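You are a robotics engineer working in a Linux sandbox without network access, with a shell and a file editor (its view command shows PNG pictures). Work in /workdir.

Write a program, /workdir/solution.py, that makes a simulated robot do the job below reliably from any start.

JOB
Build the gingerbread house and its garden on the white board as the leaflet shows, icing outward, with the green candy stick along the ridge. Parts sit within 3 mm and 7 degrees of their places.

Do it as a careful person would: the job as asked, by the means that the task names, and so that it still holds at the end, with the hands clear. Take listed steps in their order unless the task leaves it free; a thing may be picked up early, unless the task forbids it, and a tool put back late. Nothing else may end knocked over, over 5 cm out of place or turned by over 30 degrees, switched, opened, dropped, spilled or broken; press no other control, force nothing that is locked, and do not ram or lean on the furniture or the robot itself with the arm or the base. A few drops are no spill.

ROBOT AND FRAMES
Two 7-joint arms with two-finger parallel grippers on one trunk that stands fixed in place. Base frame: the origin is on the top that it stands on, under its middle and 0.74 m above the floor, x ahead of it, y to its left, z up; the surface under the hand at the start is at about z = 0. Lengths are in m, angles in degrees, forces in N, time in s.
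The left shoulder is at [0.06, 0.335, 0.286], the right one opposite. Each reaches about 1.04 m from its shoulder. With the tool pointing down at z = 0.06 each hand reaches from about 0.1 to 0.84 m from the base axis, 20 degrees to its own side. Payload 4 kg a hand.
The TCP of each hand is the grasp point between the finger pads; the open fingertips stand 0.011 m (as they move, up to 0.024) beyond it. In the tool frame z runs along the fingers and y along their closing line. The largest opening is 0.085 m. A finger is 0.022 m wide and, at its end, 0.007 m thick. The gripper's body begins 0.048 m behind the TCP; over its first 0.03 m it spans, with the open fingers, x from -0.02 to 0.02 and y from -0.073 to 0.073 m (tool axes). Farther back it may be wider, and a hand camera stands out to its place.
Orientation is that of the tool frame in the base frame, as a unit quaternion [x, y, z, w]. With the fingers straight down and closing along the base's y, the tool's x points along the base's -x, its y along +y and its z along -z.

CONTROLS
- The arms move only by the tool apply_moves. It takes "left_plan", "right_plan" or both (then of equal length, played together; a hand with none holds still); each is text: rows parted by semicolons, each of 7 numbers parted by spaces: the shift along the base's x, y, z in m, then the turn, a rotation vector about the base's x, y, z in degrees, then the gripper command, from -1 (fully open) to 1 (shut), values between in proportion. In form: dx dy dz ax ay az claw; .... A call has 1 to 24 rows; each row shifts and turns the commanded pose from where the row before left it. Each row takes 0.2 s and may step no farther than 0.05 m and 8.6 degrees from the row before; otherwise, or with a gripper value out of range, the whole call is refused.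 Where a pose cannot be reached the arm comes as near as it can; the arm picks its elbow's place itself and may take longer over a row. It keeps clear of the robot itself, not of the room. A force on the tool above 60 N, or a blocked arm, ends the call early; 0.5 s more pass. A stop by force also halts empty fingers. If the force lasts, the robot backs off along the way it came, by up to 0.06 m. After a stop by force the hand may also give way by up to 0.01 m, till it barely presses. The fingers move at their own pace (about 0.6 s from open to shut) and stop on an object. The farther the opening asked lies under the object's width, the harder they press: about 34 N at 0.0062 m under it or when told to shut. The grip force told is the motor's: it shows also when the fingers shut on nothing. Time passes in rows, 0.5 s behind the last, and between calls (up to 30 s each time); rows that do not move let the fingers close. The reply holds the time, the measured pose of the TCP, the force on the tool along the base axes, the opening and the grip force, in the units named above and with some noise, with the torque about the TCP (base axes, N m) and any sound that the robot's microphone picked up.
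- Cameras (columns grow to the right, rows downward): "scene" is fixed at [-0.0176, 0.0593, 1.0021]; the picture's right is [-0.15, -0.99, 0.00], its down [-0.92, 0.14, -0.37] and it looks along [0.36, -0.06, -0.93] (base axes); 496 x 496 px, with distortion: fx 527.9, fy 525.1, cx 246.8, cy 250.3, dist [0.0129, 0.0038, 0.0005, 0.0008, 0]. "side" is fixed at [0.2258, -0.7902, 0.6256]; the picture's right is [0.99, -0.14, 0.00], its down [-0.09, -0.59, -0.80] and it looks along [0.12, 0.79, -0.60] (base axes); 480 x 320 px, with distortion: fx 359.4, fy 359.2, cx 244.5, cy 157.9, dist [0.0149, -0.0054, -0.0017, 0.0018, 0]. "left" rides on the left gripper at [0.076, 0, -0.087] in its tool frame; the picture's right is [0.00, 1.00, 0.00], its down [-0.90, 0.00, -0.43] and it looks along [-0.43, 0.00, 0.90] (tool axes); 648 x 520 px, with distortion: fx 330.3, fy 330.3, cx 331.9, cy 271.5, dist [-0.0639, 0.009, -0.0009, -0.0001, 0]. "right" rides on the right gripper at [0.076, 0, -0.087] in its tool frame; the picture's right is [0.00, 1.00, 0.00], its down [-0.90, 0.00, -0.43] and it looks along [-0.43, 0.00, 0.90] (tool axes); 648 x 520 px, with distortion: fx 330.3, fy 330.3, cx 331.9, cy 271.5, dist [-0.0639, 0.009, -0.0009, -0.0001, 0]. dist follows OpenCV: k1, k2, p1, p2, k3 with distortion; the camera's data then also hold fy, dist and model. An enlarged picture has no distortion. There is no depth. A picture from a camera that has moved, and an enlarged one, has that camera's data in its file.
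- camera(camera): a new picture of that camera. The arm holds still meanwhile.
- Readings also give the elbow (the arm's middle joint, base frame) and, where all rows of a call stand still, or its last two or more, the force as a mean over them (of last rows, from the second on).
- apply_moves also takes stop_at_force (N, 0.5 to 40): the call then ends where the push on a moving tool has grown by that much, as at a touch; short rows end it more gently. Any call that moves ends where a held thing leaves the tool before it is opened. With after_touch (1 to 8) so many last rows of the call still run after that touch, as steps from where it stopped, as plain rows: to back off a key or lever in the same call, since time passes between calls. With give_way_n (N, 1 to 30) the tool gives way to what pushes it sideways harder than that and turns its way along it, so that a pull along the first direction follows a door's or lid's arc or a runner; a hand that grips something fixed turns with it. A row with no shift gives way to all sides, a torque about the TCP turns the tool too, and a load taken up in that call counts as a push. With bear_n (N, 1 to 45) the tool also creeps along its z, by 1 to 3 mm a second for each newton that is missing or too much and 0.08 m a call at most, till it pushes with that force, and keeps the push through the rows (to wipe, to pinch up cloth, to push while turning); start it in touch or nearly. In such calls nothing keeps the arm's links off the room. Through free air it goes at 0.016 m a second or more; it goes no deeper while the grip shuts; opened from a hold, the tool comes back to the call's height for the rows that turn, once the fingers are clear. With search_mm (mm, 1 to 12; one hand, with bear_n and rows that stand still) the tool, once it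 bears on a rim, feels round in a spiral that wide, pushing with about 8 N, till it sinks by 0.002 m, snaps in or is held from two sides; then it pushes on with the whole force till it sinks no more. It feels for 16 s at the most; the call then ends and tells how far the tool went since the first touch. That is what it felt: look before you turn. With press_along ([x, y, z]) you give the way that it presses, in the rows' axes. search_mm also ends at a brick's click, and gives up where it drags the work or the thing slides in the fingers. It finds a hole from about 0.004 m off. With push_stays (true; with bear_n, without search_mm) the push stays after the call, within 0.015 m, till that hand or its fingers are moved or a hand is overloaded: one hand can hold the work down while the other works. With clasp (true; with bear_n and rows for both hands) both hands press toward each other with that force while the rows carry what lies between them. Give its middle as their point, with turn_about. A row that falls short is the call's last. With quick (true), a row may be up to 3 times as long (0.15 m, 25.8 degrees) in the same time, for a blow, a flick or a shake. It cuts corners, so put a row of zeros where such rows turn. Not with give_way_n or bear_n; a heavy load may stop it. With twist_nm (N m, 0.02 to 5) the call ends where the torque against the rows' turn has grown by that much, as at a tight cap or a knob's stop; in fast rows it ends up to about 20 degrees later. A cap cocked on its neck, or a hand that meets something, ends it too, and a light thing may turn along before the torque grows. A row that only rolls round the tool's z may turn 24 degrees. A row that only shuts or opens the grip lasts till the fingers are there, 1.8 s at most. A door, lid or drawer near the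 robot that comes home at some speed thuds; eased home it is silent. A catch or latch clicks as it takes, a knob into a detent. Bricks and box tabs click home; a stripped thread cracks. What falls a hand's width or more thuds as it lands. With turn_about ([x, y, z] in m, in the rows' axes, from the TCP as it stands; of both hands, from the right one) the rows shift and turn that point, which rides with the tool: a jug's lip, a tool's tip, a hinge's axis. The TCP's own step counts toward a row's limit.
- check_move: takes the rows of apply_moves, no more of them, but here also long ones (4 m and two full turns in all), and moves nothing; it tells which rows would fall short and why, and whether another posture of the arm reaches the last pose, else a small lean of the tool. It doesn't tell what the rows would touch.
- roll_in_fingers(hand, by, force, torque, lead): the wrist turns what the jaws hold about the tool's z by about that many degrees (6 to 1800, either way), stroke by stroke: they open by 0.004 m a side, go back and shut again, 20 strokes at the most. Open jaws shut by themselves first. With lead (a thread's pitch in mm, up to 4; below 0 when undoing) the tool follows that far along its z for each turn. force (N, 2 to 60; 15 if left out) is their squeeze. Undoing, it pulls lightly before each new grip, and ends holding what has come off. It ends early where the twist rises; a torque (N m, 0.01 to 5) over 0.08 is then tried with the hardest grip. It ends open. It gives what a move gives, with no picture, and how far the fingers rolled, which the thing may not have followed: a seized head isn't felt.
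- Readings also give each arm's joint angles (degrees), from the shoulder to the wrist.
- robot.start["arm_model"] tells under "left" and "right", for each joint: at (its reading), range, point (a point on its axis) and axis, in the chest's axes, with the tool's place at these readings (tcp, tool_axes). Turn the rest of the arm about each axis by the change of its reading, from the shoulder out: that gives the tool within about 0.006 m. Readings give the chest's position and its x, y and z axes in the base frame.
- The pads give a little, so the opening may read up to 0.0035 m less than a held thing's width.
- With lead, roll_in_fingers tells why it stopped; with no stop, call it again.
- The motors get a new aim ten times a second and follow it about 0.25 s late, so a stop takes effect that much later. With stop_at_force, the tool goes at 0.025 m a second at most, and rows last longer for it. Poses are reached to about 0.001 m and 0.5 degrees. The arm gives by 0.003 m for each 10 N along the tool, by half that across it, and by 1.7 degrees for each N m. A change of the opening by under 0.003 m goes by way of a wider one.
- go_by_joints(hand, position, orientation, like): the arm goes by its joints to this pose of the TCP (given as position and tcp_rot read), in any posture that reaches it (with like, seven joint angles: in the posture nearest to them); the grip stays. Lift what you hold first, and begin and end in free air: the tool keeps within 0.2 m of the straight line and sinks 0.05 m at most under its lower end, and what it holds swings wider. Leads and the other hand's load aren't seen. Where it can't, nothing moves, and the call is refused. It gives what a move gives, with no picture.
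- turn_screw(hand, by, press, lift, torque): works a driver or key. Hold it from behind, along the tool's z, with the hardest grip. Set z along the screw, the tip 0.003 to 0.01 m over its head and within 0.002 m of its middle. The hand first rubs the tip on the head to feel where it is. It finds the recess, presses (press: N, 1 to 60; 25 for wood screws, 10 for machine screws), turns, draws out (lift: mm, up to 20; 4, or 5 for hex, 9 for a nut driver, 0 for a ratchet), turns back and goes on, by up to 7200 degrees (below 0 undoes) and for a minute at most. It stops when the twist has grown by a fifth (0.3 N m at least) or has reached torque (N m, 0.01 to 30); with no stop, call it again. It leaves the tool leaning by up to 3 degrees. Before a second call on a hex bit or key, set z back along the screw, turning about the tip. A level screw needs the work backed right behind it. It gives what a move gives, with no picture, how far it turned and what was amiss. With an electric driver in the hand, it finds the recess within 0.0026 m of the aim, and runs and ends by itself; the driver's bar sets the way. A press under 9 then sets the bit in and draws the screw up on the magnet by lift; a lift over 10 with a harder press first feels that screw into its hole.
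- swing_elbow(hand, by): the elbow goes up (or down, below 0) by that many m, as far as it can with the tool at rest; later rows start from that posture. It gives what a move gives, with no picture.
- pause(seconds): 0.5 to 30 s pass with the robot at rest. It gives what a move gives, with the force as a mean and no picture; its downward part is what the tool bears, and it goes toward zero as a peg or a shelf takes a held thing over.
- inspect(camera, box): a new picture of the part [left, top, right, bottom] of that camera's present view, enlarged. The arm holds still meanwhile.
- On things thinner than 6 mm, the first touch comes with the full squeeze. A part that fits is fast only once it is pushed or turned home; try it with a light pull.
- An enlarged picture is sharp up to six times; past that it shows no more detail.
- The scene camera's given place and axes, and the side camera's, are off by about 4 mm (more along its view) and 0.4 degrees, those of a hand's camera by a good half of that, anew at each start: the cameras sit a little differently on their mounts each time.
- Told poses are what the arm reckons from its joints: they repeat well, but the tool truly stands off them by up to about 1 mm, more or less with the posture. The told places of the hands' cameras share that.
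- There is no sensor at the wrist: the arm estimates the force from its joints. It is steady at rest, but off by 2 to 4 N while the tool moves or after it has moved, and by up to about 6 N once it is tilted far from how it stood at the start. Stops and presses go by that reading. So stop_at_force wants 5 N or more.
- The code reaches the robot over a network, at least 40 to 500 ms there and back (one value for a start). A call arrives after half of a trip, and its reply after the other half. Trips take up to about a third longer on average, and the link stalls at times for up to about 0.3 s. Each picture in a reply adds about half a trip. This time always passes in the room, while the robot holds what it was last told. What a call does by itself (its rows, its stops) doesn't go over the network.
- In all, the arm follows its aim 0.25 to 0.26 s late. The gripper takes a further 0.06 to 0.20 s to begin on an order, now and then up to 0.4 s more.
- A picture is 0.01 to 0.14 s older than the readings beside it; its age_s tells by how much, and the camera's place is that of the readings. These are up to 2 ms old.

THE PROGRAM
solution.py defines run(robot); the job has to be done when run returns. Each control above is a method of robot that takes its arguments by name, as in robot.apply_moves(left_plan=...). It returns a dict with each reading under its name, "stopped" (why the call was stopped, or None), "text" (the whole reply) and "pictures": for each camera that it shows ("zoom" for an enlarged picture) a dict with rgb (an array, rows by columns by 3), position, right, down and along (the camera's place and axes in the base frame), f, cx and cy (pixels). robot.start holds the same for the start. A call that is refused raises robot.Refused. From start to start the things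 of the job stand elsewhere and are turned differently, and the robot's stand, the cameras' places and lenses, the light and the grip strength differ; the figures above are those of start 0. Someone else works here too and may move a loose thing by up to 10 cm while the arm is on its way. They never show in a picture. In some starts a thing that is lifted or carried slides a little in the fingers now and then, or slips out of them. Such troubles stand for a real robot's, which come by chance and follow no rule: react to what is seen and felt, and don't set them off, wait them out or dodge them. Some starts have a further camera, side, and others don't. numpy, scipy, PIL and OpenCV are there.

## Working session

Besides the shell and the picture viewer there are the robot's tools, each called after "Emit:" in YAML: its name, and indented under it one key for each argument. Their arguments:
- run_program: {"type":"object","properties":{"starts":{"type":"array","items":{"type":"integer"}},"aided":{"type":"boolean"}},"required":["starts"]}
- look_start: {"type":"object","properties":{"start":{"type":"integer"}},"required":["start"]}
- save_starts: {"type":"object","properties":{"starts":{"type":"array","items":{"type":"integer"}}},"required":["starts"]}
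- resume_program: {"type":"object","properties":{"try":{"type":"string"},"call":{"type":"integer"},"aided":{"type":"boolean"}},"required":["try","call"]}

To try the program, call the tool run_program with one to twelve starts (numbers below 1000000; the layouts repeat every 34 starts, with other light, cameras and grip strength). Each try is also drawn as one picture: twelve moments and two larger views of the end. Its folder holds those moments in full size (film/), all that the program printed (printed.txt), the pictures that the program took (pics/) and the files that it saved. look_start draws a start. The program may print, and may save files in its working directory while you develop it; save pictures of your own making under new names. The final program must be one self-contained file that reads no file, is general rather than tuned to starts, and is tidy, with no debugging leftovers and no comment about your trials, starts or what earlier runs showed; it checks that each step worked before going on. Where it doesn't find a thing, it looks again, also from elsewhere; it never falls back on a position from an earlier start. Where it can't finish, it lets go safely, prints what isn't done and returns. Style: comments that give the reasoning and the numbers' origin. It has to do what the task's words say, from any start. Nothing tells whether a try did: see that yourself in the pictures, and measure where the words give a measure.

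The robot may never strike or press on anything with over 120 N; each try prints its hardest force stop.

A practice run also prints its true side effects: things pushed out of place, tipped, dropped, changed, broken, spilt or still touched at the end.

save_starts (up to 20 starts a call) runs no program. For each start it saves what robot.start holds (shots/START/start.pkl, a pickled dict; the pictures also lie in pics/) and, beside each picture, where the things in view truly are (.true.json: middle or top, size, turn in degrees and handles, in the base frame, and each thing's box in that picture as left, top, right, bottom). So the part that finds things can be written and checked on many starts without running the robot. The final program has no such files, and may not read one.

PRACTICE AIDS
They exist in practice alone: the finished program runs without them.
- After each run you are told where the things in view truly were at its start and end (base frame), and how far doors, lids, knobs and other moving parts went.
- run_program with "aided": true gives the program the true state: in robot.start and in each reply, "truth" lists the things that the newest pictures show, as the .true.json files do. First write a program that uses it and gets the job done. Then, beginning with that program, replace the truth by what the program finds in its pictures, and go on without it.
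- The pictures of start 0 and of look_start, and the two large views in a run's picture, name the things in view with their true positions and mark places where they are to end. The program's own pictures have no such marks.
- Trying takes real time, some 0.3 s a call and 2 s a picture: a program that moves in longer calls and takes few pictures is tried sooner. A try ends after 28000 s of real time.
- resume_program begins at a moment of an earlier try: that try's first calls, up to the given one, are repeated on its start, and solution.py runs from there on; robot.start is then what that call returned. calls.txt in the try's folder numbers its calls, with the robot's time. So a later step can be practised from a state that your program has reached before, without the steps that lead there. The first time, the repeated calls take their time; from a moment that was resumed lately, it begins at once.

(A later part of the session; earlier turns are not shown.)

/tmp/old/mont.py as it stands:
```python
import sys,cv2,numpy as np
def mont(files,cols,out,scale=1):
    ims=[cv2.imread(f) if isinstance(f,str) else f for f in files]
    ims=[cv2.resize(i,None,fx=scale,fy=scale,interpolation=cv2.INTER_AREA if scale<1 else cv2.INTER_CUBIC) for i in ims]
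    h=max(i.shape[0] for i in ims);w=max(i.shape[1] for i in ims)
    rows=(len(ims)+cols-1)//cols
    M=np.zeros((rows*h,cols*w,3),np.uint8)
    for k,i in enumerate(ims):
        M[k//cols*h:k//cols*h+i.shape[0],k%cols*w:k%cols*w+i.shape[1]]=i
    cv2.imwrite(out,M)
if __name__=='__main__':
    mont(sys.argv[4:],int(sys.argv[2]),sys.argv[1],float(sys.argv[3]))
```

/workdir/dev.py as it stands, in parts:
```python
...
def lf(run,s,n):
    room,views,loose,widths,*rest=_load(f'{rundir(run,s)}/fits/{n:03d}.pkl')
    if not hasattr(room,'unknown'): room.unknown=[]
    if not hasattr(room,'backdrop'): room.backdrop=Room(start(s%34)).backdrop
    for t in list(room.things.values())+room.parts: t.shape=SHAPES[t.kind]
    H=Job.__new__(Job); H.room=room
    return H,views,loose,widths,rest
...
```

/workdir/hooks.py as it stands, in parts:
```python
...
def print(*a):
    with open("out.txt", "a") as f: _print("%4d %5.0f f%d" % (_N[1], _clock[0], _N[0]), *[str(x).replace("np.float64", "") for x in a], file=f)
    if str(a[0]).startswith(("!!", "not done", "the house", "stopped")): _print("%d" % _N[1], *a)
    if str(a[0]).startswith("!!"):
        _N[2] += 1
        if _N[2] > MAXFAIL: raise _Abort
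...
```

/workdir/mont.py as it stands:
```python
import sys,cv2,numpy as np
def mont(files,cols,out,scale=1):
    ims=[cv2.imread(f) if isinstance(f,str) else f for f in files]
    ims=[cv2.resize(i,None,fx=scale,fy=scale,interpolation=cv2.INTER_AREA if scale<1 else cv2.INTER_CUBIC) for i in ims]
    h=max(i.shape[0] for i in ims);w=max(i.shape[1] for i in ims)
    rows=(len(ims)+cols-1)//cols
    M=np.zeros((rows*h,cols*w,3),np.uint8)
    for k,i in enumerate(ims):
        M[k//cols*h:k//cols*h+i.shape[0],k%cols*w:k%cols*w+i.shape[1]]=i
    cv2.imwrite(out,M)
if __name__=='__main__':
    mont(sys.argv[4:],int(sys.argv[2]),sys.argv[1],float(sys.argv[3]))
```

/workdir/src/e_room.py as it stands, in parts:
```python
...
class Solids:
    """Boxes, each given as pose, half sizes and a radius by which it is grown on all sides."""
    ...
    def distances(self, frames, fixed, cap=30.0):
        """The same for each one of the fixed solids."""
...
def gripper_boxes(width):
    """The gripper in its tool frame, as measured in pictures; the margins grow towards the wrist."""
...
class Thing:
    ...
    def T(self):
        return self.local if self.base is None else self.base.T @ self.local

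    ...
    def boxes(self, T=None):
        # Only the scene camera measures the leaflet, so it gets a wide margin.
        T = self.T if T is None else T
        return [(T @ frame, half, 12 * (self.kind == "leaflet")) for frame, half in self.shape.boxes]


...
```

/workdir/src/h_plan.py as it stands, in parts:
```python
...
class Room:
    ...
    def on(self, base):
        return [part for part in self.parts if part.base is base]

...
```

```bash
cd /workdir && cat dev.py && awk '$1>=195' runs/042_start425/out.txt | cut -c1-200 | head -150
```

```text
import glob,pickle,time,json,sys
for _f in sorted(glob.glob('/workdir/src/*.py')): exec(compile(open(_f).read(),_f,'exec'))
np.set_printoptions(precision=2,suppress=True,linewidth=200)
def overlay(fit,k=0,scale=2,flip=False):
    e=fit.edges[k]; im=cv2.resize(e.view.rgb[:,:,::-1].astype(np.uint8),None,fx=scale,fy=scale,interpolation=cv2.INTER_CUBIC)
    m,w=fit.matches[k]
    for p,ww,d in zip(e.pixels,w,e.distinct):
        c=((0,255,0) if ww>0.12 else (0,0,255)) if d else ((255,255,0) if ww>0.12 else (255,0,255))
        cv2.circle(im,tuple(np.round(((p+.5)*scale-.5)*16).astype(int)),int(8*scale),c,-1,cv2.LINE_AA,4)
    return np.ascontiguousarray(im[::-1,::-1]) if flip else im
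def tool(st,h): return pose(Rotation.from_quat(st[h+'_tcp_rot']).as_matrix(),1000*np.array(st[h+'_position']))
from mont import mont
def start(s): return pickle.load(open(f'/workdir/shots/{s}/start.pkl','rb'))
def truth_list(s):
    out={}
    for f in glob.glob(f'/workdir/shots/{s}/pics/*.true.json'):
        for t in json.load(open(f))['things']: out[(t['name'],tuple(t['centre']))]=t
    return list(out.values())
def truth(things):
    """poses of board, racks, lollipop"""
    by={}
    for t in things: by.setdefault(t['name'],[]).append(t)
    c=lambda t:1000*np.array(t['centre'])
    R={}
    if 'slotted house board' in by: t=by['slotted house board'][0]; R['board']=flat(*c(t)[:2],t['yaw'],20)
    for n,off in (('gingerbread door gable',(0,23)),('gingerbread window gable',(0,-23))):
        if n in by: t=by[n][0]; R['large rack']=flat(*c(t)[:2],t['yaw'],22)@shift(*off)
    for n,off in (('gingerbread door piece',(30,115)),('pointed tree half',(30,-69)),('tabbed tree half',(30,-23))):
        if n in by: t=by[n][0]; R['small rack']=flat(*c(t)[:2],t['yaw'],22)@shift(*off)
    if 'lollipop' in by: R['lolli']=by['lollipop'][0]
    return R
def lolli_pose(t):
    c=1000*np.array(t['centre'])
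    if t['tilt']<30 or t['tilt']>150: return shift(*c)@turn(x=180)@shift(z=-40)
    a=np.radians(t['yaw']-90); z=vec(np.cos(a)*.988,np.sin(a)*.988,.156)
    return level(pose(np.c_[z,z,z],c-40*z))
def true_room(s):
    S=start(s); R=truth(truth_list(s)); room=Room(S); room.unknown=[]
    for k in ('board','large rack','small rack'): room.things[k]=Thing(k,R[k])
    room.things['leaflet']=Thing('leaflet',pickle.load(open('/workdir/leaflets.pkl','rb'))[s])
    for k,pl in RACK_PLACES.items(): room.parts+=[Thing(n,T,room.things[k],rack_seat(k,n,T)) for n,T in pl]
    if 'lolli' in R: room.parts.append(Thing('lollipop',lolli_pose(R['lolli'])))
    for a in room.arms: a.q=a.parked.copy(); a.T=a.chain.forward(a.q)[0][0]
    return room
def sub(p,*pairs):
    p='/workdir/src/'+p; s=open(p).read()
    for a,b in pairs:
        assert s.count(a)==1,(p,s.count(a),a); s=s.replace(a,b)
    open(p,'w').write(s)
import types as _types
_m=_types.ModuleType('sol'); sys.modules['sol']=_m
for _c in (Room,Arm,Thing,Shape,View,Chain,Seat,Stop,Grasp): setattr(_m,_c.__name__,_c)
def load_fit(run,n):
    room,views,loose,widths,k=pickle.load(open(glob.glob(f'/workdir/runs/{run:03d}_*/fits/{n:03d}.pkl')[0],'rb'))
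    for v in views: v.rgb=v.rgb.astype(np.float32)
    H=Job.__new__(Job); H.room=room
    return H,views,loose,widths,k
def load_room(run,s,n):
    room,views,loose,widths,k=pickle.load(open(f'/workdir/runs/{run:03d}_start{s}/fits/{n:03d}.pkl','rb'))
    for v in views: v.rgb=v.rgb.astype(np.float32)
    for t in list(room.things.values())+room.parts: t.shape=SHAPES[t.kind]
    H=Job.__new__(Job); H.room=room
    return H,views,loose,widths,k
SEATS={s.name:s for g in STEPS for s in g}

_named = {**{("shape", k): v for k, v in SHAPES.items()}, **{("seat", s.name): s for g in STEPS for s in g}}
def _load(path):
    p = pickle.Unpickler(open(path, "rb")); p.persistent_load = _named.get; return p.load()
View.__setstate__ = lambda v, d: v.__dict__.update(d, rgb=d["rgb"].astype(np.float32))
def rundir(run,s=None): return glob.glob(f'/workdir/runs/{run:03d}_start{"*" if s is None else s}')[0]
def lf(run,s,n):
    room,views,loose,widths,*rest=_load(f'{rundir(run,s)}/fits/{n:03d}.pkl')
    if not hasattr(room,'unknown'): room.unknown=[]
    if not hasattr(room,'backdrop'): room.backdrop=Room(start(s%34)).backdrop
    for t in list(room.things.values())+room.parts: t.shape=SHAPES[t.kind]
    H=Job.__new__(Job); H.room=room
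    return H,views,loose,widths,rest
def ls(run,s,n):
    H=Job.__new__(Job); H.room,H.scene,H.scene_error,_=_load(f'{rundir(run,s)}/state/{n:03d}.pkl'); return H
_ls=ls
def ls(run,s,n):
    H=_ls(run,s,n); H.room.dead_ends=[]
    for a in H.room.arms:
        if not hasattr(a,'trail'): a.trail=[a.q]
    return H
Thing.astray=False
 196   349 f92   line [0.  0.9 0. ] [-0.1  0.1 -0.1]
 198   351 f93  slide 0.97 247 [ 0.2 -0.4 -0.4 -1.3 -0.2  0.2]
 200   353 f93  in 11.2 [ -0.6  -0.3 -11.2   0.1   0.    0. ]
 200   353 f94  slide 0.98 245 [ 0.2 -0.4 -0.3 -1.1 -0.2  0.1]
 202   355 f95  slide 1.0 239 [ 0.2 -0.3 -0.3 -1.  -0.2  0. ]
 205   359 f95   line [ 0.  -0.9  0. ] [ 0.1 -0.3 -0.7]
 207   360 f97  slide 1.0 256 [ 0.1 -0.9  6.5 -3.   0.1 -0.1]
 209   363 f98  slide 1.0 234 [ 0.3 -0.6  0.1 -1.9 -0.2 -0.1]
 209   363 f98 !! door: it has shifted too far in the fingers
 215   377 f98 over board 0.99 1.0 [3. 1.]
 215   377 f98 over large rack 0.83 0.83 [4. 1.]
 215   377 f98 over small rack 0.88 0.88 [2. 0.]
 215   377 f98 over leaflet 1.0 1.0 [0. 0.]
 215   377 f98 !! door: no arm can take it to its place
 226   402 f99   refit door 0.31 726 [-0.   0.8  0.6  2.2  2.5  2.5]
 226   402 f100   refit door 0.31 769 [ -2.    1.4 -10.4   0.9  -8.4  -7.9]
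 226   402 f101   refit door 0.21 658 [  3.    2.9 -10.6  12.1  13.6   5.7]
 229   408 f102   refit door 0.25 1151 [-1.1  1.8 -0.3 -2.7  1.9 -4. ]
 229   408 f103   refit door 0.26 1162 [ -0.8   1.2 -10.1   2.9   2.7   2. ]
 229   408 f104   refit door 0.14 1168 [ 1.   0.5  5.3 11.7 -0.6 -0. ]
 229   408 f104 putting the door down: it isn't where it was let go
 234   416 f104 over board 0.99 1.0 [3. 1.]
 234   416 f104 over large rack 0.84 0.84 [4. 1.]
 234   416 f104 over small rack 0.88 0.88 [2. 0.]
 234   416 f104 over leaflet 1.0 1.0 [0. 0.]
 235   416 f104  strays [((0.4), array([286., 393.,  15.])), (2.5, array([310., 400.,  30.]))]
 241   430 f105   refit large rack 1.0 278 [-0.1  0.8  0.4 -0.  -0.4  0.1]
 241   430 f106   refit large rack 0.99 656 [-3.4 -1.4 -0.2 -0.   0.2 -0.2]
 241   430 f106  tries door []
 241   430 f130  tries door [0.78 0.87 0.77 0.87 0.77 0.58 0.87 0.78 0.7  0.6  0.7  0.6 ]
 241   430 f190  tries door [ 0.22 -0.56  0.23  0.71  0.7   0.7  -0.01  0.2   0.33  0.04  0.54  0.86  0.76  0.54  0.36 -0.13 -0.11  0.37  0.79  0.77  0.78  0.35  0.26 -0.01  0.31  0.28  0.61  0.6   0.
 241   430 f190  made out door 0.87 [311. 399.   1.] [-0.01  1.    0.  ]
 241   430 f190 plan door 24.3 [('leave', 'left', 'the table'), ('take', 'right', 'the table'), ('leave', 'right', 'a slot of the board'), ('take', 'left', 'a slot of the board'), ('leave', 'left', 'd
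 245   463 f191   refit door 0.96 158 [-2.2  2.5  0.1  0.2 -1.  -0.1]
 247   468 f191  at [-0.1  0.6 -0.3 -0.1  0.3 -0.1]
 248   469 f191  grip 30.4 29.4 30.4 2.5
 250   471 f192   refit door 0.26 120 [-0.5 -0.2 -5.1  6.9 -3.9  3. ]
 250   471 f192 !! door: it slipped out of the fingers
 255   477 f192 over board 0.99 0.99 [3. 1.]
 255   477 f192 over large rack 0.84 0.84 [4. 1.]
 255   477 f192 over small rack 0.88 0.88 [2. 0.]
 255   477 f192 over leaflet 1.0 1.0 [0. 0.]
 256   477 f192  strays [((0.4), array([293., 393.,  15.])), (2.5, array([292., 399.,  30.]))]
 264   499 f193   refit large rack 0.0 0 [ 0.  0.  0.  0.  0. -0.]
 264   499 f194   refit large rack 0.99 602 [-3.5  0.2 -1.   0.3  0.3 -0.3]
 264   499 f194  tries door []
 264   499 f238  tries door [0.72 0.63 0.36 0.64 0.78 0.52 0.87 0.83 0.62 0.77 0.85 0.84 0.54 0.35 0.84 0.88 0.84 0.43 0.63 0.34 0.83 0.84]
 264   499 f298  tries door [ 0.26 -0.2   0.23  0.75  0.73  0.71  0.3   0.21  0.31  0.41 -0.16  0.85  0.87  0.19  0.4   0.31  0.34  0.39  0.85  0.85  0.84  0.36  0.14  0.29  0.23  0.35  0.63  0.64  0.
 264   499 f298  made out door 0.88 [318. 402.   4.] [-0.03  1.   -0.04]
 264   499 f298 plan door 24.0 [('leave', 'left', 'the table'), ('take', 'right', 'the table'), ('leave', 'right', 'a slot of the board'), ('take', 'left', 'a slot of the board'), ('leave', 'left', 'd
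 268   531 f299   refit door 1.0 167 [-2.2 -0.5  0.1  0.1 -1.  -0.7]
 270   536 f299  at [ 0.9 -0.4  0.7  0.1 -0.   0. ]
 271   537 f299  grip 30.4 29.4 29.5 0.0
 273   539 f299  grip 30.4 28.5 28.3 0.5
 275   542 f299  grip 30.4 27.3 24.8 0.0
 277   544 f299  grip 30.4 23.8 24.0 0.1
 279   547 f299 !! door: the fingers closed to 24.0 mm
 284   554 f299 over board 0.99 0.99 [4. 1.]
 284   554 f299 over large rack 0.82 0.83 [4. 1.]
 284   554 f299 over small rack 0.9 0.89 [2. 0.]
 284   554 f299 over leaflet 1.0 1.0 [0. 0.]
 284   554 f299 plan door 24.3 [('leave', 'left', 'the table'), ('take', 'right', 'the table'), ('leave', 'right', 'a slot of the board'), ('take', 'left', 'a slot of the board'), ('leave', 'left', 'd
 287   568 f300   refit door 0.0 145 [0. 0. 0. 0. 0. 0.]
 287   568 f300 !! door: it isn't where it was
 292   575 f300 over board 0.99 1.0 [3. 1.]
 292   575 f300 over large rack 0.83 0.84 [4. 1.]
 292   575 f300 over small rack 0.89 0.88 [2. 0.]
 292   575 f300 over leaflet 1.0 1.0 [0. 0.]
 293   575 f300  strays [((0.6), array([307., 332.,  15.])), (2.5, array([298., 399.,  30.]))]
 300   595 f301   refit large rack 1.0 187 [-0.3  2.6  0.3  0.  -0.2 -0.2]
 300   595 f302   refit large rack 0.99 297 [-2.   2.2 -2.4  0.6 -0.1 -0.1]
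 300   595 f302  tries door []
 300   595 f322  tries door [0.89 0.82 0.82 0.9  0.75 0.6  0.81 0.9  0.63 0.6 ]
 300   595 f382  tries door [ 0.35 -0.21  0.38  0.75  0.77  0.52  0.32  0.24  0.26  0.4   0.9   0.9   0.9   0.11  0.34  0.28  0.34  0.83  0.83  0.81  0.82  0.3   0.31  0.32  0.31  0.61  0.6   0.6   0.
 300   595 f382  made out door 0.9 [331. 334.   4.] [ 0.03  1.   -0.05]
 300   595 f382 plan door 23.9 [('leave', 'left', 'the table'), ('take', 'right', 'the table'), ('leave', 'right', 'a slot of the board'), ('take', 'left', 'a slot of the board'), ('leave', 'left', 'd
 303   626 f383   refit door 0.98 175 [-1.7  1.5  0.1 -0.1 -1.1  1.1]
 305   631 f383  at [ 0.1  0.4 -0.7 -0.  -0.1 -0. ]
 306   632 f383  grip 30.4 29.4 30.4 2.4
 311   638 f384   fingers [  0.97 174.95]
 311   638 f385   refit door 0.97 226 [ 0.1 -0.1 -0.4 -1.5  0.1  0. ]
 311   638 f386   refit door 0.98 220 [ 0.2 -0.2 -0.4 -0.9  0.2  0.2]
 311   638 f387   refit door 0.99 226 [-0.  -0.   0.   0.   0.   0.4]
 311   638 f388   refit door 1.0 226 [-0.1 -0.1  0.1 -0.3 -0.1  0.1]
 311   638 f389   refit door 1.0 226 [-0.  -0.   0.1  0.  -0.   0.2]
 311   638 f389  measured [ 0.2 -0.4 -0.1 -1.2  0.2  0.9]
 311   638 f389 plan door 16.5 [('leave', 'left', 'the table'), ('take', 'left', 'the table'), ('leave', 'left', 'a slot of the board'), ('take', 'left', 'a slot of the board'), ('leave', 'left', 'doo
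 323   668 f390   refit door 0.83 453 [ 0.1  0.9  1.2 -1.3  1.9  0.3]
 323   668 f391   refit door 0.82 458 [ 0.   1.  -8.7 -0.9  1.9  0.3]
 323   668 f392   refit door 0.5 364 [ -1.1   0.9 -10.5   0.9  22.    0. ]
 323   668 f392  verify 2 [ 0.   1.   0.6 -1.3  1.9  0.3]
 323   668 f392 plan door 11.2 [('leave', 'left', 'a slot of the board'), ('take', 'left', 'a slot of the board'), ('leave', 'left', 'door')] 32 [ 0.   -0.87 -0.5 ] [-0.  2. 12.]
 327   682 f393   refit door 1.0 171 [-1.2  0.6 -0.5  0.  -0.7  0.2]
 329   687 f393  at [ 0.1  0.8 -0.5 -0.1  0.1  0.2]
 330   688 f393  grip 30.4 29.4 30.4 2.6
 336   696 f394   fingers [  0.86 132.22]
 336   696 f395   refit door 0.99 218 [ 2.6  0.4  3.  -0.2  2.3 -2.2]
 336   696 f396   refit door 0.98 217 [ 2.6 -0.1  3.   0.9  2.  -1.1]
 336   696 f397   refit door 0.98 215 [ 0.   0.   0.  -0.   0.  -0.1]
 336   696 f398   refit door 0.95 219 [-0.   0.5  0.1 -1.1  0.3 -1.1]
 336   696 f399   refit door 0.93 218 [ 0.   0.1 -0.  -0.1  0.1 -0.2]
 336   696 f399  measured [ 2.2 -0.1  2.4 -0.3  2.4 -2.4]
 336   696 f399 plan door 7.3 [('leave', 'left', 'a slot of the board'), ('take', 'left', 'a slot of the board'), ('leave', 'left', 'door')] 30.4 [ 0.01 -0.84 -0.53] [ 0.  5. 11.]
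 341   718 f400   refit board 0.99 536 [-0.5 -1.3 -1.9 -0.2  0.   0.1]
 341   718 f401   refit board 0.99 536 [ 0.1 -0.4 -0.1  0.   0.1  0.1]
 341   718 f406  slide 0.77 123 [ 0.1 -1.2  2.  -3.7  0.2  0.1]
 341   718 f406 !! door: it has slid in the fingers
 346   731 f407   fingers [  0.93 196.87]
 346   731 f408   refit door 0.98 236 [ 0.8 -0.6  2.3  0.6  2.5  2.8]
 346   731 f409   refit door 0.98 241 [ 0.8 -0.8  2.4  0.7  2.4  2.8]
 346   731 f410   refit door 0.99 243 [-0.  -0.6  0.1  0.7  0.1  0.7]
 346   731 f411   refit door 0.99 237 [-0.1 -0.1  0.  -0.1  0.1  0.2]
 346   731 f412   refit door 0.98 248 [-0.1 -0.4  0.1  0.5  0.1  0.5]
 346   731 f412  measured [0.3 0.  1.7 1.  2.6 3.3]
 346   731 f412 plan door 6.8 [('leave', 'left', 'a slot of the board'), ('take', 'left', 'a slot of the board'), ('leave', 'left', 'door')] 30.4 [-0.01 -0.82 -0.57] [-0.  7. 12.]
 349   739 f413   refit board 0.98 525 [-0.5  0.3  0.8 -0.2  0.  -0.1]
 349   739 f414  slide 1.0 131 [ 0.1 -0.1 -0.3 -0.2  0.  -0. ]
 354   745 f414   line [0 0 0] [ 0.3 -0.7 -1.1]
 356   747 f415  slide 0.98 103 [ 0.1 -0.3  0.3 -1.  -0.1  0. ]
 358   748 f415  in -0.2 [-0.2  0.2  0.3  0.3  0.1 -0.2]
 358   748 f416  slide 0.98 97 [ 0.1  0.5 -1.3  1.7  0.1  0.1]
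 361   752 f417   refit board 1.0 598 [-0.1 -0.5 -0.1  0.  -0.1  0.2]
 361   752 f418   refit door 1.0 129 [ 0.4  0.8 -0.1 -1.3  0.  -0. ]
 361   752 f418  verify 1 [ 0.4  1.2  0.  -1.3  0.  -0. ]
 361   752 f418  verify 1 [ 0.4  1.2  0.  -1.3  0.  -0. ]
 361   752 f418 plan door 3.1 [('leave', 'left', 'door')] 32 [ 0.    0.5  -0.87] [ 0. -5. 10.]
 366   762 f419   refit board 1.0 476 [ 0.8  0.8  1.3  0.2 -0.  -0.1]
 366   762 f420   refit board 1.0 479 [ 0.2  0.1 -0.3  0.1 -0.  -0.1]
 366   762 f421   refit door 0.43 328 [-0.1 -0.7 -0.1  2.6 -0.  -0. ]
 368   767 f421  at [-0.4  0.8  0.1 -0.  -0.6 -0.3]
 369   769 f421  grip 30.4 29.4 30.4 3.0
 373   774 f422   refit board 1.0 1017 [-0.4  1.1  0.3 -0.  -0.2 -0. ]
 373   774 f423   refit board 1.0 1018 [ 0.3 -0.2 -0.   0.1  0.1  0. ]
 373   774 f428  slide 0.43 208 [-0.2  0.2 15.4  0.5 -0.1 -0.3]
 373   774 f428 !! door: it has slid in the fingers
 377   781 f429   fingers [  0.99 117.89]
 377   781 f430   refit door 0.52 513 [ 0.1 -0.4 -0.1  1.2  3.2 -0.7]
 377   781 f431   refit door 0.52 505 [ 0.2 -0.5 -0.2  1.2  3.3 -0.2]
 377   781 f432   refit door 0.54 518 [ 0.  -0.1 -0.  -0.   0.   0.1]
 377   781 f433   refit door 0.53 520 [-0.1  0.   0.1 -0.1 -0.  -0.5]
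 377   781 f434   refit door 0.52 518 [-0.1 -0.   0.1  0.   0.1 -0. ]
 382   791 f435   fingers [  1.   143.91]
 382   791 f436   refit door 0.6 490 [-0.4 -0.3  0.4  1.   1.9  1. ]
 382   791 f437   refit door 0.59 491 [-0.4 -0.4  0.2  1.1  1.8  1.5]
 382   791 f438   refit door 0.6 513 [-0.  -0.1 -0.1 -0.   0.   0.2]
 382   791 f439   refit door 0.6 502 [-0.1 -0.1 -0.1  0.3  0.1  0.4]
 382   791 f440   refit door 0.6 487 [-0.2 -0.2  0.2  0.5  0.1  0.6]
 386   796 f441   fingers [  0.93 134.19]
 386   796 f442   refit door 0.71 545 [ 0.1 -0.1  0.2 -0.1  2.6 -1.6]
 386   796 f443   refit door 0.68 543 [ 0.1  0.  -0.  -0.3  2.5 -1.6]
```

```bash
cd /workdir && awk '$1>=165 && $1<=210' runs/042_start425/out.txt | cut -c1-220; grep -A14 -E '^(18[5-9]|19[0-9]|20[0-9]) ' runs/042_start425/log.txt | grep -E '^[0-9]+ |force|stopped|Stopped' | cut -c1-200 | head -90
```

```text
 166   307 f79   line [0 0 0] [-0.  -0.  -0.1]
 168   310 f79  in -0.7 [ 0.3  0.2  0.7 -0.2 -0.1  0.1]
 168   310 f80  held 1.0 112 0.8 0.2 False
 171   313 f81   refit board 0.99 619 [ 0.4  0.1  0.6  0.5  0.2 -0.1]
 171   313 f82   refit door 1.0 192 [ 0.2  0.  -0.   0.2  0.  -0. ]
 171   313 f82  verify 1 [ 0.2 -0.1  0.   0.2  0.  -0. ]
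 171   313 f82  verify 1 [ 0.2 -0.1  0.   0.2  0.  -0. ]
 171   313 f82 plan door 2.2 [('leave', 'left', 'door')] 32 [ 0.    0.26 -0.97] [ 0. -6.  7.]
 175   320 f83   refit board 1.0 506 [ 1.6  0.3  0.2  0.1 -0.  -0.2]
 175   320 f84   refit board 1.0 498 [ 0.1 -0.1  0.1 -0.  -0.   0. ]
 175   320 f85   refit door 1.0 305 [-0.3 -0.2 -0.   0.8 -0.  -0. ]
 177   325 f85  at [-0.8 -0.1 -0.  -0.1  0.1  0.1]
 179   328 f85  grip 32.0 30.4 31.2 0.9
 181   331 f85  grip 32.0 30.1 30.4 1.6
 183   333 f86   refit door 1.0 316 [-0.5 -0.4  1.9  1.2  4.4  0.1]
 186   336 f87   refit board 1.0 972 [-0.2  0.6  0.9  0.  -0.1  0. ]
 186   336 f88   refit board 1.0 976 [-0.1 -0.1 -0.   0.  -0.   0. ]
 186   336 f89  slide 1.0 228 [ 0.2 -0.8 -0.  -2.6 -0.6 -0.1]
 189   341 f89   line [0 0 0] [ 0. -0. -0.]
 191   343 f91  slide 0.99 267 [ 0.3 -0.9  6.  -3.  -0.3 -0. ]
 193   345 f92  slide 1.0 236 [ 0.2 -0.7 -0.1 -2.1 -0.1  0. ]
 196   349 f92   line [0.  0.9 0. ] [-0.1  0.1 -0.1]
 198   351 f93  slide 0.97 247 [ 0.2 -0.4 -0.4 -1.3 -0.2  0.2]
 200   353 f93  in 11.2 [ -0.6  -0.3 -11.2   0.1   0.    0. ]
 200   353 f94  slide 0.98 245 [ 0.2 -0.4 -0.3 -1.1 -0.2  0.1]
 202   355 f95  slide 1.0 239 [ 0.2 -0.3 -0.3 -1.  -0.2  0. ]
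 205   359 f95   line [ 0.  -0.9  0. ] [ 0.1 -0.3 -0.7]
 207   360 f97  slide 1.0 256 [ 0.1 -0.9  6.5 -3.   0.1 -0.1]
 209   363 f98  slide 1.0 234 [ 0.3 -0.6  0.1 -1.9 -0.2 -0.1]
 209   363 f98 !! door: it has shifted too far in the fingers
185 apply_moves {'left_plan': '-0.01170 -0.00525 0.01359 0.50630 -0.20151 0.10310 0.29176;-0.01532 -0.00674 0.01736 0.41210 -0.19493 0.12720 0.29176;-0.02030 -0.00855 0.02222 0.18696 -0.13151 0.13462 
left_ft_force: [0.6, 0.4, 0.0]
left_grasp_force: 1.2
right_ft_force: [1.0, -0.9, 0.1]
186 camera {'camera': 'left'}
187 apply_moves {'left_plan': '0.00035 0.00021 -0.00237 0.01186 -0.00532 0.00451 0.29176;0.00035 0.00021 -0.00237 0.01186 -0.00532 0.00451 0.29176;0.00035 0.00021 -0.00237 0.01186 -0.00532 0.00451 0.2
left_ft_force: [-0.1, -2.3, -0.3]
left_grasp_force: 0.9
right_ft_force: [1.0, -0.8, 0.1]
188 apply_moves {'left_plan': '-0.00035 -0.00030 -0.00293 0.10314 -0.09262 0.04464 0.29176', 'stop_at_force': 7}
left_ft_force: [-0.1, -0.4, 1.1]
left_grasp_force: 1.6
right_ft_force: [1.1, -0.8, 0.0]
189 apply_moves {'left_plan': '0.00024 0.00031 -0.00197 0.05157 -0.04631 0.02232 0.29176;0.00024 0.00031 -0.00197 0.05157 -0.04631 0.02232 0.29176', 'stop_at_force': 7}
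left_ft_force: [0.4, -1.2, 1.0]
left_grasp_force: 1.2
right_ft_force: [1.2, -0.9, 0.2]
190 apply_moves {'left_plan': '0.00001 -0.00001 -0.00188 0.02351 -0.02004 -0.00603 0.29176;0.00001 -0.00001 -0.00188 0.02351 -0.02004 -0.00603 0.29176;0.00001 -0.00001 -0.00188 0.02351 -0.02004 -0.006
left_ft_force: [-0.1, 0.1, 2.8]
left_grasp_force: 0.7
right_ft_force: [1.2, -0.8, -0.1]
191 camera {'camera': 'left'}
192 apply_moves {'left_plan': '-0.00003 -0.00003 0.00428 0.00000 0.00000 0.00000 0.29176;-0.00003 -0.00003 0.00428 0.00000 0.00000 0.00000 0.29176;-0.00003 -0.00003 0.00428 0.00000 0.00000 0.00000 0.2
left_ft_force: [1.0, -0.4, -1.6]
left_grasp_force: 1.2
right_ft_force: [1.2, -0.7, -0.1]
193 camera {'camera': 'left'}
194 apply_moves {'left_plan': '0.00012 0.00010 -0.00251 0.01624 0.00034 0.00355 0.29176;0.00012 0.00010 -0.00251 0.01624 0.00034 0.00355 0.29176;0.00012 0.00010 -0.00251 0.01624 0.00034 0.00355 0.2917
left_ft_force: [-0.2, -0.6, 1.1]
left_grasp_force: 1.3
right_ft_force: [0.9, -0.7, -0.3]
195 apply_moves {'left_plan': '-0.00011 0.00001 -0.00174 0.04701 -0.04009 -0.01206 0.29176;-0.00011 0.00001 -0.00174 0.04701 -0.04009 -0.01206 0.29176', 'stop_at_force': 7}
left_ft_force: [1.2, -0.4, -0.4]
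left_grasp_force: 1.0
right_ft_force: [0.7, -0.7, -0.5]
196 apply_moves {'left_plan': '0.00010 0.00027 -0.00184 -0.13571 0.10623 0.00008 0.29176;0.00010 0.00027 -0.00184 -0.13571 0.10623 0.00008 0.29176', 'stop_at_force': 7}
left_ft_force: [-0.6, 0.1, 0.4]
left_grasp_force: 1.2
right_ft_force: [0.7, -0.7, -0.6]
197 apply_moves {'left_plan': '-0.00001 0.00002 -0.00190 0.02351 -0.02004 -0.00603 0.29176;-0.00001 0.00002 -0.00190 0.02351 -0.02004 -0.00603 0.29176;-0.00001 0.00002 -0.00190 0.02351 -0.02004 -0.006
left_ft_force: [-1.2, 0.4, 0.6]
left_grasp_force: 1.3
right_ft_force: [0.7, -0.7, -0.5]
198 camera {'camera': 'left'}
199 apply_moves {'left_plan': '-0.00010 0.00005 -0.00211 0.01376 -0.00638 0.00541 0.29176;-0.00010 0.00005 -0.00211 0.01376 -0.00638 0.00541 0.29176;-0.00010 0.00005 -0.00211 0.01376 -0.00638 0.00541 
left_ft_force: [-0.6, -0.3, 0.6]
left_grasp_force: 1.1
right_ft_force: [1.0, -0.5, -0.5]
200 camera {'camera': 'left'}
201 apply_moves {'left_plan': '-0.00003 -0.00003 0.00417 0.00000 0.00000 0.00000 0.29176;-0.00003 -0.00003 0.00417 0.00000 0.00000 0.00000 0.29176;-0.00003 -0.00003 0.00417 0.00000 0.00000 0.00000 0.2
left_ft_force: [-1.5, -0.4, -2.6]
left_grasp_force: 1.1
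right_ft_force: [0.9, -0.5, -0.4]
202 camera {'camera': 'left'}
203 apply_moves {'left_plan': '-0.00021 -0.00040 -0.00261 0.02178 0.00358 0.00061 0.29176;-0.00021 -0.00040 -0.00261 0.02178 0.00358 0.00061 0.29176;-0.00021 -0.00040 -0.00261 0.02178 0.00358 0.00061 
left_ft_force: [1.0, 0.1, 1.7]
left_grasp_force: 0.7
right_ft_force: [0.9, -0.4, -0.4]
204 apply_moves {'left_plan': '0.00039 0.00005 -0.00160 0.00182 -0.07448 -0.01832 0.29176;0.00039 0.00005 -0.00160 0.00182 -0.07448 -0.01832 0.29176', 'stop_at_force': 7}
left_ft_force: [1.6, 0.4, 1.0]
left_grasp_force: 1.2
right_ft_force: [0.9, -0.3, -0.3]
205 apply_moves {'left_plan': '-0.00020 -0.00009 -0.00155 -0.13571 0.10623 0.00008 0.29176;-0.00020 -0.00009 -0.00155 -0.13571 0.10623 0.00008 0.29176', 'stop_at_force': 7}
left_ft_force: [0.7, -0.8, 2.4]
left_grasp_force: 0.7
right_ft_force: [0.9, -0.4, -0.1]
206 apply_moves {'left_plan': '0.00004 -0.00008 -0.00205 0.02351 -0.02004 -0.00603 0.29176;0.00004 -0.00008 -0.00205 0.02351 -0.02004 -0.00603 0.29176;0.00004 -0.00008 -0.00205 0.02351 -0.02004 -0.006
left_ft_force: [0.1, -1.3, 2.4]
left_grasp_force: 1.1
right_ft_force: [0.8, -0.4, 0.0]
207 camera {'camera': 'left'}
208 apply_moves {'left_plan': '-0.00003 -0.00003 0.00429 0.00000 0.00000 0.00000 0.29176;-0.00003 -0.00003 0.00429 0.00000 0.00000 0.00000 0.29176;-0.00003 -0.00003 0.00429 0.00000 0.00000 0.00000 0.2
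left_ft_force: [1.2, -0.7, -1.2]
left_grasp_force: 0.8
right_ft_force: [1.0, -0.5, -0.3]
209 camera {'camera': 'left'}
210 check_move {'left_plan': '0.00000 0.00000 0.07000 0.00000 0.00000 0.00000 0.29176'}
211 apply_moves {'left_plan': '0.00000 0.00000 0.01750 0.00000 0.00000 0.00000 0.29176;0.00000 0.00000 0.01750 0.00000 0.00000 0.00000 0.29176;0.00000 0.00000 0.01750 0.00000 0.00000 0.00000 0.29176;0
left_ft_force: [1.6, 0.5, -0.6]
left_grasp_force: 1.2
```

```bash
cd /workdir && for d in runs/04[012]_start* runs/038_start* runs/037_start*; do echo "== $d"; awk '/plan door [0-9]/{p=1} /plan tabbed/{p=0} p' $d/out.txt | grep -E 'plan door|grip|line|slide| in |!!|verify' | cut -c1-150 | head -14; done 2>/dev/null | grep -E '==|line|slide| in |!!' | awk '{$1="";$2="";$3=""; print}' | head -330 > a.txt; grep -c line a.txt; for d in runs/04[012]_start* runs/038_start* runs/037_start*; do echo -n "$d: "; awk '/plan door [0-9]/{p=1} /plan tabbed/{p=0} p' $d/out.txt | grep -E ' line ' | awk '{printf "%s ", $0}' | sed -E 's/ +[0-9]+ +[0-9]+ f[0-9]+ +line//g' | cut -c1-200; echo; done
```

```text
77
runs/040_start377:  [0 0 0] [-0.   0.2 -0. ] 

runs/040_start380:  [0 0 0] [ 0.2  0.1 -0.2] [0 0 0] [-0.7 -0.5  0.3] 

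runs/040_start386:  [0 0 0] [-0.2  0.4 -0.1] [0 0 0] [-0.5  0.2 -0.7] 

runs/040_start389:  [0 0 0] [-0.2 -0.8  0.3] [0 0 0] [ 0.4 -0.1  0.3] 

runs/040_start390:  [0 0 0] [-0.4 -0.  -0. ] 

runs/040_start392:  [0 0 0] [ 0.5  0.6 -0.5] [0 0 0] [ 0.1  0.2 -0.5] 

runs/040_start396:  [0 0 0] [ 0.3 -0.4  0.3] [0 0 0] [-0.2 -0.1 -0.8] 

runs/040_start397:  [0 0 0] [ 0.3 -0.8 -0.3] 

runs/040_start398:  [0 0 0] [ 0.6  0.1 -0.4] [0 0 0] [0.1 0.2 0.1] 

runs/040_start399:  [0 0 0] [ 0.6 -0.  -0. ] [0 0 0] [-0.5 -1.2  0.6] 

runs/040_start403:  [0 0 0] [-1.2  0.6 -0.3] [0 0 0] [-0.2  0.4  0.2] 

runs/040_start405:  [0 0 0] [-0.6  0.3  0.2] [0 0 0] [-0.6 -0.3 -0.2] 

runs/041_start408:  [0 0 0] [-0.4  0.  -0.9] 

runs/041_start409:  [0 0 0] [-0.1 -0.1  0.4] [0 0 0] [-0.4  0.2  0. ] 

runs/041_start410:  [0 0 0] [-0.2 -0.  -0.4] 

runs/041_start412:  [0 0 0] [0.3 0.4 0. ] [0 0 0] [0.  0.  0.7] 

runs/041_start413:  [0 0 0] [-1.   0.5  0. ] [0 0 0] [ 0.3 -0.1  0.2] 

runs/041_start415:  [0 0 0] [ 0.3 -0.1 -0.1] [0 0 0] [ 0.1 -0.2 -0.2] 

runs/041_start416:  [0 0 0] [-0.2 -0.4  0.1] [0 0 0] [0.3 0.7 0.1] 

runs/041_start417:  [0 0 0] [ 0.1 -0.3  0.6] 

runs/041_start418:  [0 0 0] [-0.2  0.1 -0. ] 

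runs/041_start419:  [0 0 0] [ 0.5 -0.6 -0.2] [0 0 0] [ 0.  -0.   0.3] 

runs/041_start421:  [0 0 0] [ 0.4 -0.2  0.1] [0 0 0] [-0.  -0.4 -0.1] 

runs/041_start432:  [0 0 0] [-0.4  0.2  0.1] [0 0 0] [-0.1 -0.1 -0. ] 

runs/042_start422:  [0 0 0] [ 0.3  0.4 -0.2] [0 0 0] [0.1 0.2 0.9] 

runs/042_start425:  [0 0 0] [-0.  -0.  -0.1] [0 0 0] [ 0. -0. -0.] [0.  0.9 0. ] [-0.1  0.1 -0.1] [ 0.  -0.9  0. ] [ 0.1 -0.3 -0.7] [0 0 0] [ 0.3 -0.7 -1.1] [0 0 0] [ 0.6  0.6 -0.4] 

runs/042_start427:  [0 0 0] [-0.  -0.4 -0.2] [0 0 0] [-0.3  0.2  0.3] 

runs/042_start428:  [0 0 0] [-0.4  0.1  0.1] [0 0 0] [ 0.1 -0.3  0.1] 

runs/042_start429:  [0 0 0] [-0.5 -0.1  0.2] [0 0 0] [ 0.6 -0.1  0.3] 

runs/042_start434:  [0 0 0] [ 0.4 -0.1 -0.6] [0 0 0] [ 0.6  0.  -0.5] 

runs/042_start435:  [0 0 0] [-0.2  0.2 -0.2] [0 0 0] [-0.2  0.2 -0.3] 

runs/042_start436:  [0 0 0] [ 0.1 -0.4  0. ] [0 0 0] [ 0.  -0.3  0.2] 

runs/042_start438:  [0 0 0] [-0.2  0.   0.1] 

runs/042_start440:  [0 0 0] [-0.2 -0.1 -1. ] 

runs/042_start441:  [0 0 0] [0.3 0.  0. ] 

runs/042_start467:  [0 0 0] [-0.3 -0.6 -0.8] [0 0 0] [ 0.   0.1 -0.7] 

runs/038_start107:  [0 0 0] [ 0.3 -0.5  0.6] [0 0 0] [ 0.2 -0.2 -0.3] 

runs/038_start113:  [0 0 0] [-0.   0.2  0.1] [0 0 0] [-0.   0.3  0.6] 

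runs/038_start122:  [0 0 0] [-0.1  0.2  0.4] [0 0 0] [ 0.1 -0.1  0.2] 

runs/038_start130:  [0 0 0] [-0.4  0.2  0.2] [0 0 0] [ 0.7 -0.1  0.6] 

runs/038_start306:  [0 0 0] [1.2 0.  0.5] 

runs/038_start310:  [0 0 0] [-0.1  0.2 -0.8] [0 0 0] [-0.3  0.2 -0. ] 

runs/038_start313:  [0 0 0] [-0.3  0.5 -0.6] [0 0 0] [-0.2  0.  -0.3] 

runs/038_start315:  [0 0 0] [0.  0.1 0.4] 

runs/038_start319:  [0 0 0] [-0.3  0.6  0.2] [0 0 0] [-0.3  0.5 -0. ] 

runs/038_start325:  [0 0 0] [-1.1 -0.1  0.5] [0 0 0] [0.  0.5 0.1] 

runs/038_start330:  [0 0 0] [-0.1 -0.2  0.1] [0 0 0] [ 0.9 -0.  -0.9] 

runs/038_start333:  [0 0 0] [-0.4 -0.   0.2] [0 0 0] [ 0.8 -0.2  0.5] 

runs/037_start104:  [0 0 0] [ 0.4 -0.   0.7] 

runs/037_start107:  [0 0 0] [-0.3 -0.2  0.2] [0 0 0] [ 0.2  0.4 -0.4] 

runs/037_start110:  [0 0 0] [ 0.2 -0.3 -0. ] [0 0 0] [0.3 0.2 0.2] 

runs/037_start113:  [0 0 0] [-0.7  0.  -0.2] [0 0 0] [-0.1 -0.4  0.6] 

runs/037_start116:  [0 0 0] [ 0.  -0.3 -0.3] [0 0 0] [-0.9 -0.5  0.2] 

runs/037_start119:  [0 0 0] [-0.4 -1.   0.6] [0 0 0] [-0.2  0.   0.3] 

runs/037_start122:  [0 0 0] [ 0.1  0.3 -0.7] [0 0 0] [-0.6 -0.   0.3] 

runs/037_start123:  [0 0 0] [ 0.8 -0.2 -0. ] [0 0 0] [ 0.3  0.2 -0. ] 

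runs/037_start128:  [0 0 0] [-0.3  0.1 -0.2] [0 0 0] [ 0.5  0.  -0.2] 

runs/037_start130:  [0 0 0] [-0.3  0.   0. ] [0 0 0] [-0.1  0.4  0.5] 

runs/037_start132:  [0 0 0] [ 0.5 -0.8  0.2] [0 0 0] [-0.  -0.1 -0. ] 

runs/037_start135:  [0 0 0] [-0.1 -0.4 -0.3] 
```

```bash
cd /workdir && awk '/^(190|197|199|206) /{p=1} /^(191|198|200|207) /{p=0} p' runs/042_start425/log.txt | grep -v '^right' | cut -c1-260; ls runs/042_start425/fits | grep -E '0(8[5-9]|9[0-8])' | tr '\n' ' '; cat ov.py
```

```text
190 apply_moves {'left_plan': '0.00001 -0.00001 -0.00188 0.02351 -0.02004 -0.00603 0.29176;0.00001 -0.00001 -0.00188 0.02351 -0.02004 -0.00603 0.29176;0.00001 -0.00001 -0.00188 0.02351 -0.02004 -0.00603 0.29176;0.00001 -0.00001 -0.00188 0.02351 -0.02004 -0.006
 -> clock: 342.6
left_position: [0.3035, -0.1377, 0.054]
left_tcp_rot: [-0.6, 0.788, 0.08, 0.108]
left_ft_force: [-0.1, 0.1, 2.8]
left_torque: [-0.04, 0.16, 0.16]
left_gripper_width: 0.0307
left_grasp_force: 0.7
left_joint angles: [56.5, 55.7, -23.2, 72.6, 29.4, 70.6, 19.2]
left_elbow: [0.2561, 0.0451, 0.5251]
left joints allow a turn about the tool's z of: [170.0, -250.0]
chest position: [-0.0002, -0.0002, 0.2858]
chest axes: [[1.0, 0.0, 0.0], [0.0, 1.0, 0.0], [0.0, 0.0, 1.0]]
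197 apply_moves {'left_plan': '-0.00001 0.00002 -0.00190 0.02351 -0.02004 -0.00603 0.29176;-0.00001 0.00002 -0.00190 0.02351 -0.02004 -0.00603 0.29176;-0.00001 0.00002 -0.00190 0.02351 -0.02004 -0.00603 0.29176;-0.00001 0.00002 -0.00190 0.02351 -0.02004 -0.006
 -> clock: 350.8
left_position: [0.3046, -0.1362, 0.0548]
left_tcp_rot: [-0.6, 0.788, 0.081, 0.108]
left_ft_force: [-1.2, 0.4, 0.6]
left_torque: [0.06, -0.03, -0.09]
left_gripper_width: 0.0307
left_grasp_force: 1.3
left_joint angles: [56.3, 55.5, -23.1, 72.8, 29.2, 70.6, 19.5]
left_elbow: [0.2561, 0.0461, 0.5259]
left joints allow a turn about the tool's z of: [170.0, -250.0]
chest position: [-0.0002, -0.0002, 0.2858]
chest axes: [[1.0, 0.0, 0.0], [0.0, 1.0, 0.0], [0.0, 0.0, 1.0]]
stopped in row 4 (left hand): the force on the tool changed by as much as was asked; the commanded pose now lies on the row's line, as far along as the tool got
199 apply_moves {'left_plan': '-0.00010 0.00005 -0.00211 0.01376 -0.00638 0.00541 0.29176;-0.00010 0.00005 -0.00211 0.01376 -0.00638 0.00541 0.29176;-0.00010 0.00005 -0.00211 0.01376 -0.00638 0.00541 0.29176;-0.00010 0.00005 -0.00211 0.01376 -0.00638 0.00541 0
 -> clock: 352.7
left_position: [0.3044, -0.1367, 0.0544]
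left_tcp_rot: [-0.6, 0.788, 0.08, 0.108]
left_ft_force: [-0.6, -0.3, 0.6]
left_torque: [0.07, -0.05, -0.09]
left_gripper_width: 0.0307
left_grasp_force: 1.1
left_joint angles: [56.4, 55.6, -23.1, 72.7, 29.2, 70.5, 19.4]
left_elbow: [0.2561, 0.0461, 0.5259]
left joints allow a turn about the tool's z of: [170.0, -250.0]
chest position: [-0.0002, -0.0002, 0.2858]
chest axes: [[1.0, 0.0, 0.0], [0.0, 1.0, 0.0], [0.0, 0.0, 1.0]]
stopped in row 4 (left hand): the force on the tool changed by as much as was asked; the commanded pose now lies on the row's line, as far along as the tool got
206 apply_moves {'left_plan': '0.00004 -0.00008 -0.00205 0.02351 -0.02004 -0.00603 0.29176;0.00004 -0.00008 -0.00205 0.02351 -0.02004 -0.00603 0.29176;0.00004 -0.00008 -0.00205 0.02351 -0.02004 -0.00603 0.29176;0.00004 -0.00008 -0.00205 0.02351 -0.02004 -0.006
 -> clock: 360.5
left_position: [0.3032, -0.1384, 0.0479]
left_tcp_rot: [-0.6, 0.788, 0.08, 0.108]
left_ft_force: [0.1, -1.3, 2.4]
left_torque: [0.28, 0.19, 0.13]
left_gripper_width: 0.0307
left_grasp_force: 1.1
left_joint angles: [56.7, 56.2, -22.8, 72.6, 29.3, 70.1, 19.2]
left_elbow: [0.256, 0.0421, 0.5219]
left joints allow a turn about the tool's z of: [170.0, -250.0]
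chest position: [-0.0002, -0.0002, 0.2858]
chest axes: [[1.0, 0.0, 0.0], [0.0, 1.0, 0.0], [0.0, 0.0, 1.0]]
085.jpg 085.pkl 086.jpg 086.pkl 087.jpg 087.pkl 088.jpg 088.pkl 089.jpg 089.pkl 090.jpg 090.pkl 091.jpg 091.pkl 092.jpg 092.pkl 093.jpg 093.pkl 094.jpg 094.pkl 095.jpg 095.pkl 096.jpg 096.pkl 097.jpg 097.pkl 098.jpg 098.pkl """ov.py cols run:start:fit[:view] ... : model outline (as before the fit) over the picture, zoomed on the fitted thing"""
from dev import *
ims=[]; cols=int(sys.argv[1]); size=1400//cols
for a in sys.argv[2:]:
    p=list(map(int,a.split(':')))+[0]; H,views,loose,w,rest=lf(*p[:3]); view=views[p[3]]; part=loose[0][0]
    for t in H.room.parts+list(H.room.things.values()): t.scale=np.ones(3)
    fit=H.fit([view],[(t,t.local,(1e-3,)*6) for t in [part]+[H.room.things['board']]*(part.kind!='board')],(0.5,),bare=True); e=fit.edges[0]
    px=view.project(apply(part.T,part.shape.corners)); c=(px.max(0)+px.min(0))/2; R=np.ptp(px,axis=0).max()/2*1.25+25; k=size/(2*R)
    M=np.array([[k,0,-(c[0]-R)*k],[0,k,-(c[1]-R)*k]]); im=cv2.warpAffine(view.rgb[:,:,::-1].astype(np.uint8),M,(size,size),flags=cv2.INTER_CUBIC)
    for q,b in zip(e.pixels,e.body): cv2.circle(im,tuple(np.round((M[:,:2]@q+M[:,2])*16).astype(int)),18,(0,255,0) if b==0 else (255,255,0),-1,cv2.LINE_AA,4)
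    cv2.putText(im,a,(5,20),0,0.6,(255,255,0),2); ims.append(im)
ims+=[ims[0]*0]*(-len(ims)%cols)
cv2.imwrite('m.png',np.vstack([np.hstack(ims[k:k+cols]) for k in range(0,len(ims),cols)]))
```

```bash
cd /workdir && export OMP_NUM_THREADS=1 && python ov.py 3 42:425:89 42:425:90 42:425:92 42:425:93 42:425:96 42:425:98 && cat > t112.py <<'E'
from dev import *
for n in (89,90,93,94,96,98):
    H,views,loose,w,rest=lf(42,425,n); room=H.room; arm=views[0].arm; part=loose[0][0]; B=room.things['board'].T
    fingers=Solids(gripper_boxes(arm.width)); 
    print(n,'tool in board',(inv(B)@arm.T)[:3,3], 'door',(inv(B)@part.T)[:3,3])
    for t in room.on(room.things['board'])+[room.things['board']]:
        d=fingers.distances((arm.T@fingers.T)[None],Solids(t.boxes()))
        print('   ',t.kind,np.round(d.min(),1),end='')
    print()
E
python t112.py; grep -n -A22 'def gripper_boxes' src/*.py | cut -d- -f3- | cut -c1-170; grep -n -B1 -A8 '"door"' src/b_shapes.py | cut -c1-170
```

```text
89 tool in board [-26.37 -43.57  60.72] door [-26.37 -31.45  30.84]
    wall 6.7    wall 9.4    door gable 4.1    window gable 30.0    board 30.0
90 tool in board [-25.18 -42.79  34.42] door [-25.17 -30.66   4.55]
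    wall 3.5    wall 3.6    door gable 3.3    window gable 30.0    board 9.4
93 tool in board [-24.25 -41.31  35.45] door [-24.25 -29.19  11.61]
    wall 2.0    wall 2.1    door gable 1.9    window gable 30.0    board 10.4
94 tool in board [-24.49 -41.59  34.99] door [-24.46 -29.46  11.15]
    wall 2.3    wall 2.4    door gable 2.1    window gable 30.0    board 9.9
96 tool in board [-24.95 -43.45  27.88] door [-24.95 -31.3    4.06]
    wall 4.2    wall 4.2    door gable 4.0    window gable 30.0    board 2.8
98 tool in board [-25.04 -42.98  49.3 ] door [-25.03 -30.84  31.97]
    wall 7.5    wall 7.5    door gable 3.5    window gable 30.0    board 24.2
src/e_room.py:54:def gripper_boxes(width):
    """The gripper in its tool frame, as measured in pictures; the margins grow towards the wrist."""
    inner, tip = width / 2, finger_tip(width)
    boxes = [span((-20, -38, -80), (20, 38, -47), 2),        # palm
             span((-20, -25, -125), (20, 25, -100), 22),     # body
             span((-60, -20, -122), (-30, 20, -78), 4),      # plug
             span((57, -22, -120), (99, 22, -75), 5),        # camera
             span((-20, -25, -165), (60, 25, -140), 25),     # wrist flange
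             span((0, 0, -310), (0, 0, -170), 56)]           # wrist
    for side in (np.eye(4), turn(z=180)):
        boxes += [span((-11, inner, tip - 37.5), (11, inner + 7, tip - 3), 0, side),
                  span((-8.5, inner, tip - 3), (8.5, inner + 7, tip), 0, side),
                  span((-7.5, inner + 6.5, tip - 45), (7.5, inner + 13, tip - 6.5), 0.3, side),
                  span((-7.5, inner + 6.5, tip - 56), (7.5, inner + 31, tip - 39), 1, side),
                  span((-7.5, 30, -90), (7.5, 66, np.interp(width, (0, 85), (-55, -78))), 2, side)]
        for frame, length, half in finger_links(width):
            boxes.append(span((-half, -6, -6), (half, 6, length + 6), 1, side @ frame))
    return boxes


def gripper_shape(width):
    """A gripper as the other hand's camera sees it; it only hides things."""
    shape = Shape()
132-        "roof": Shape().prism([rounded(68, 45, 3, 45)] + lug_holes, PLATE, "ginger").slabs((68, 0, 90)).finish(),
133:        "door": Shape().prism([mirrored(tab(11) + [(16, 0)] + arc(0, 30, 16, 0, 82, 6))], PLATE, "ginger")
134-                       .prism([mirrored([(13.1, 2)] + arc(0, 30, 13.1, 0, 82, 6))], 0.1, "red", shift(y=-PLATE - 0.1))
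135-                       .slabs((16, 0, 38), (11, -10, 46)).finish(),
136-        "fence": Shape().prism([mirrored(fence)], PLATE, "ginger").slabs((28, 0, 34), (18, -10, 0)).finish(),
137-        "tabbed tree": Shape().prism([mirrored(tabbed)], PLATE, "tree")
138-                              .slabs((15, -10, 0), (31, 0, 14), (25, 14, 34), (19, 34, 53), (14, 53, 62)).finish(),
139-        "pointed tree": Shape().prism([mirrored(pointed)], PLATE, "tree")
140-                               .slabs((31, 0, 14), (25, 14, 34), (19, 34, 53), (14, 53, 66), (7, 66, 80)).finish(),
141-        # The round parts stand on their origin. A cane's hook points along x.
--
186-                   ("roof", shift(0, 69, -11)), ("roof", shift(0, 115, -11))],
187:    "small rack": [("door", shift(-30, -115)), ("fence", shift(-30, -69)), ("fence", shift(-30, -23)),
188-                   ("tabbed tree", shift(-30, 23)), ("pointed tree", shift(-30, 69, -11)),
189-                   ("cane", flat(45, -50, 90, -18) @ turn(y=2.5)), ("cane", flat(45, 10, 90, -18) @ turn(y=2.5)),
190-                   ("stick", shift(45, 70, -18))],
191-}
192-
193-
194-def finger_tip(width):
195-    """How far the fingertips stand beyond the TCP: each finger swings on a link 57.1 mm long."""
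```

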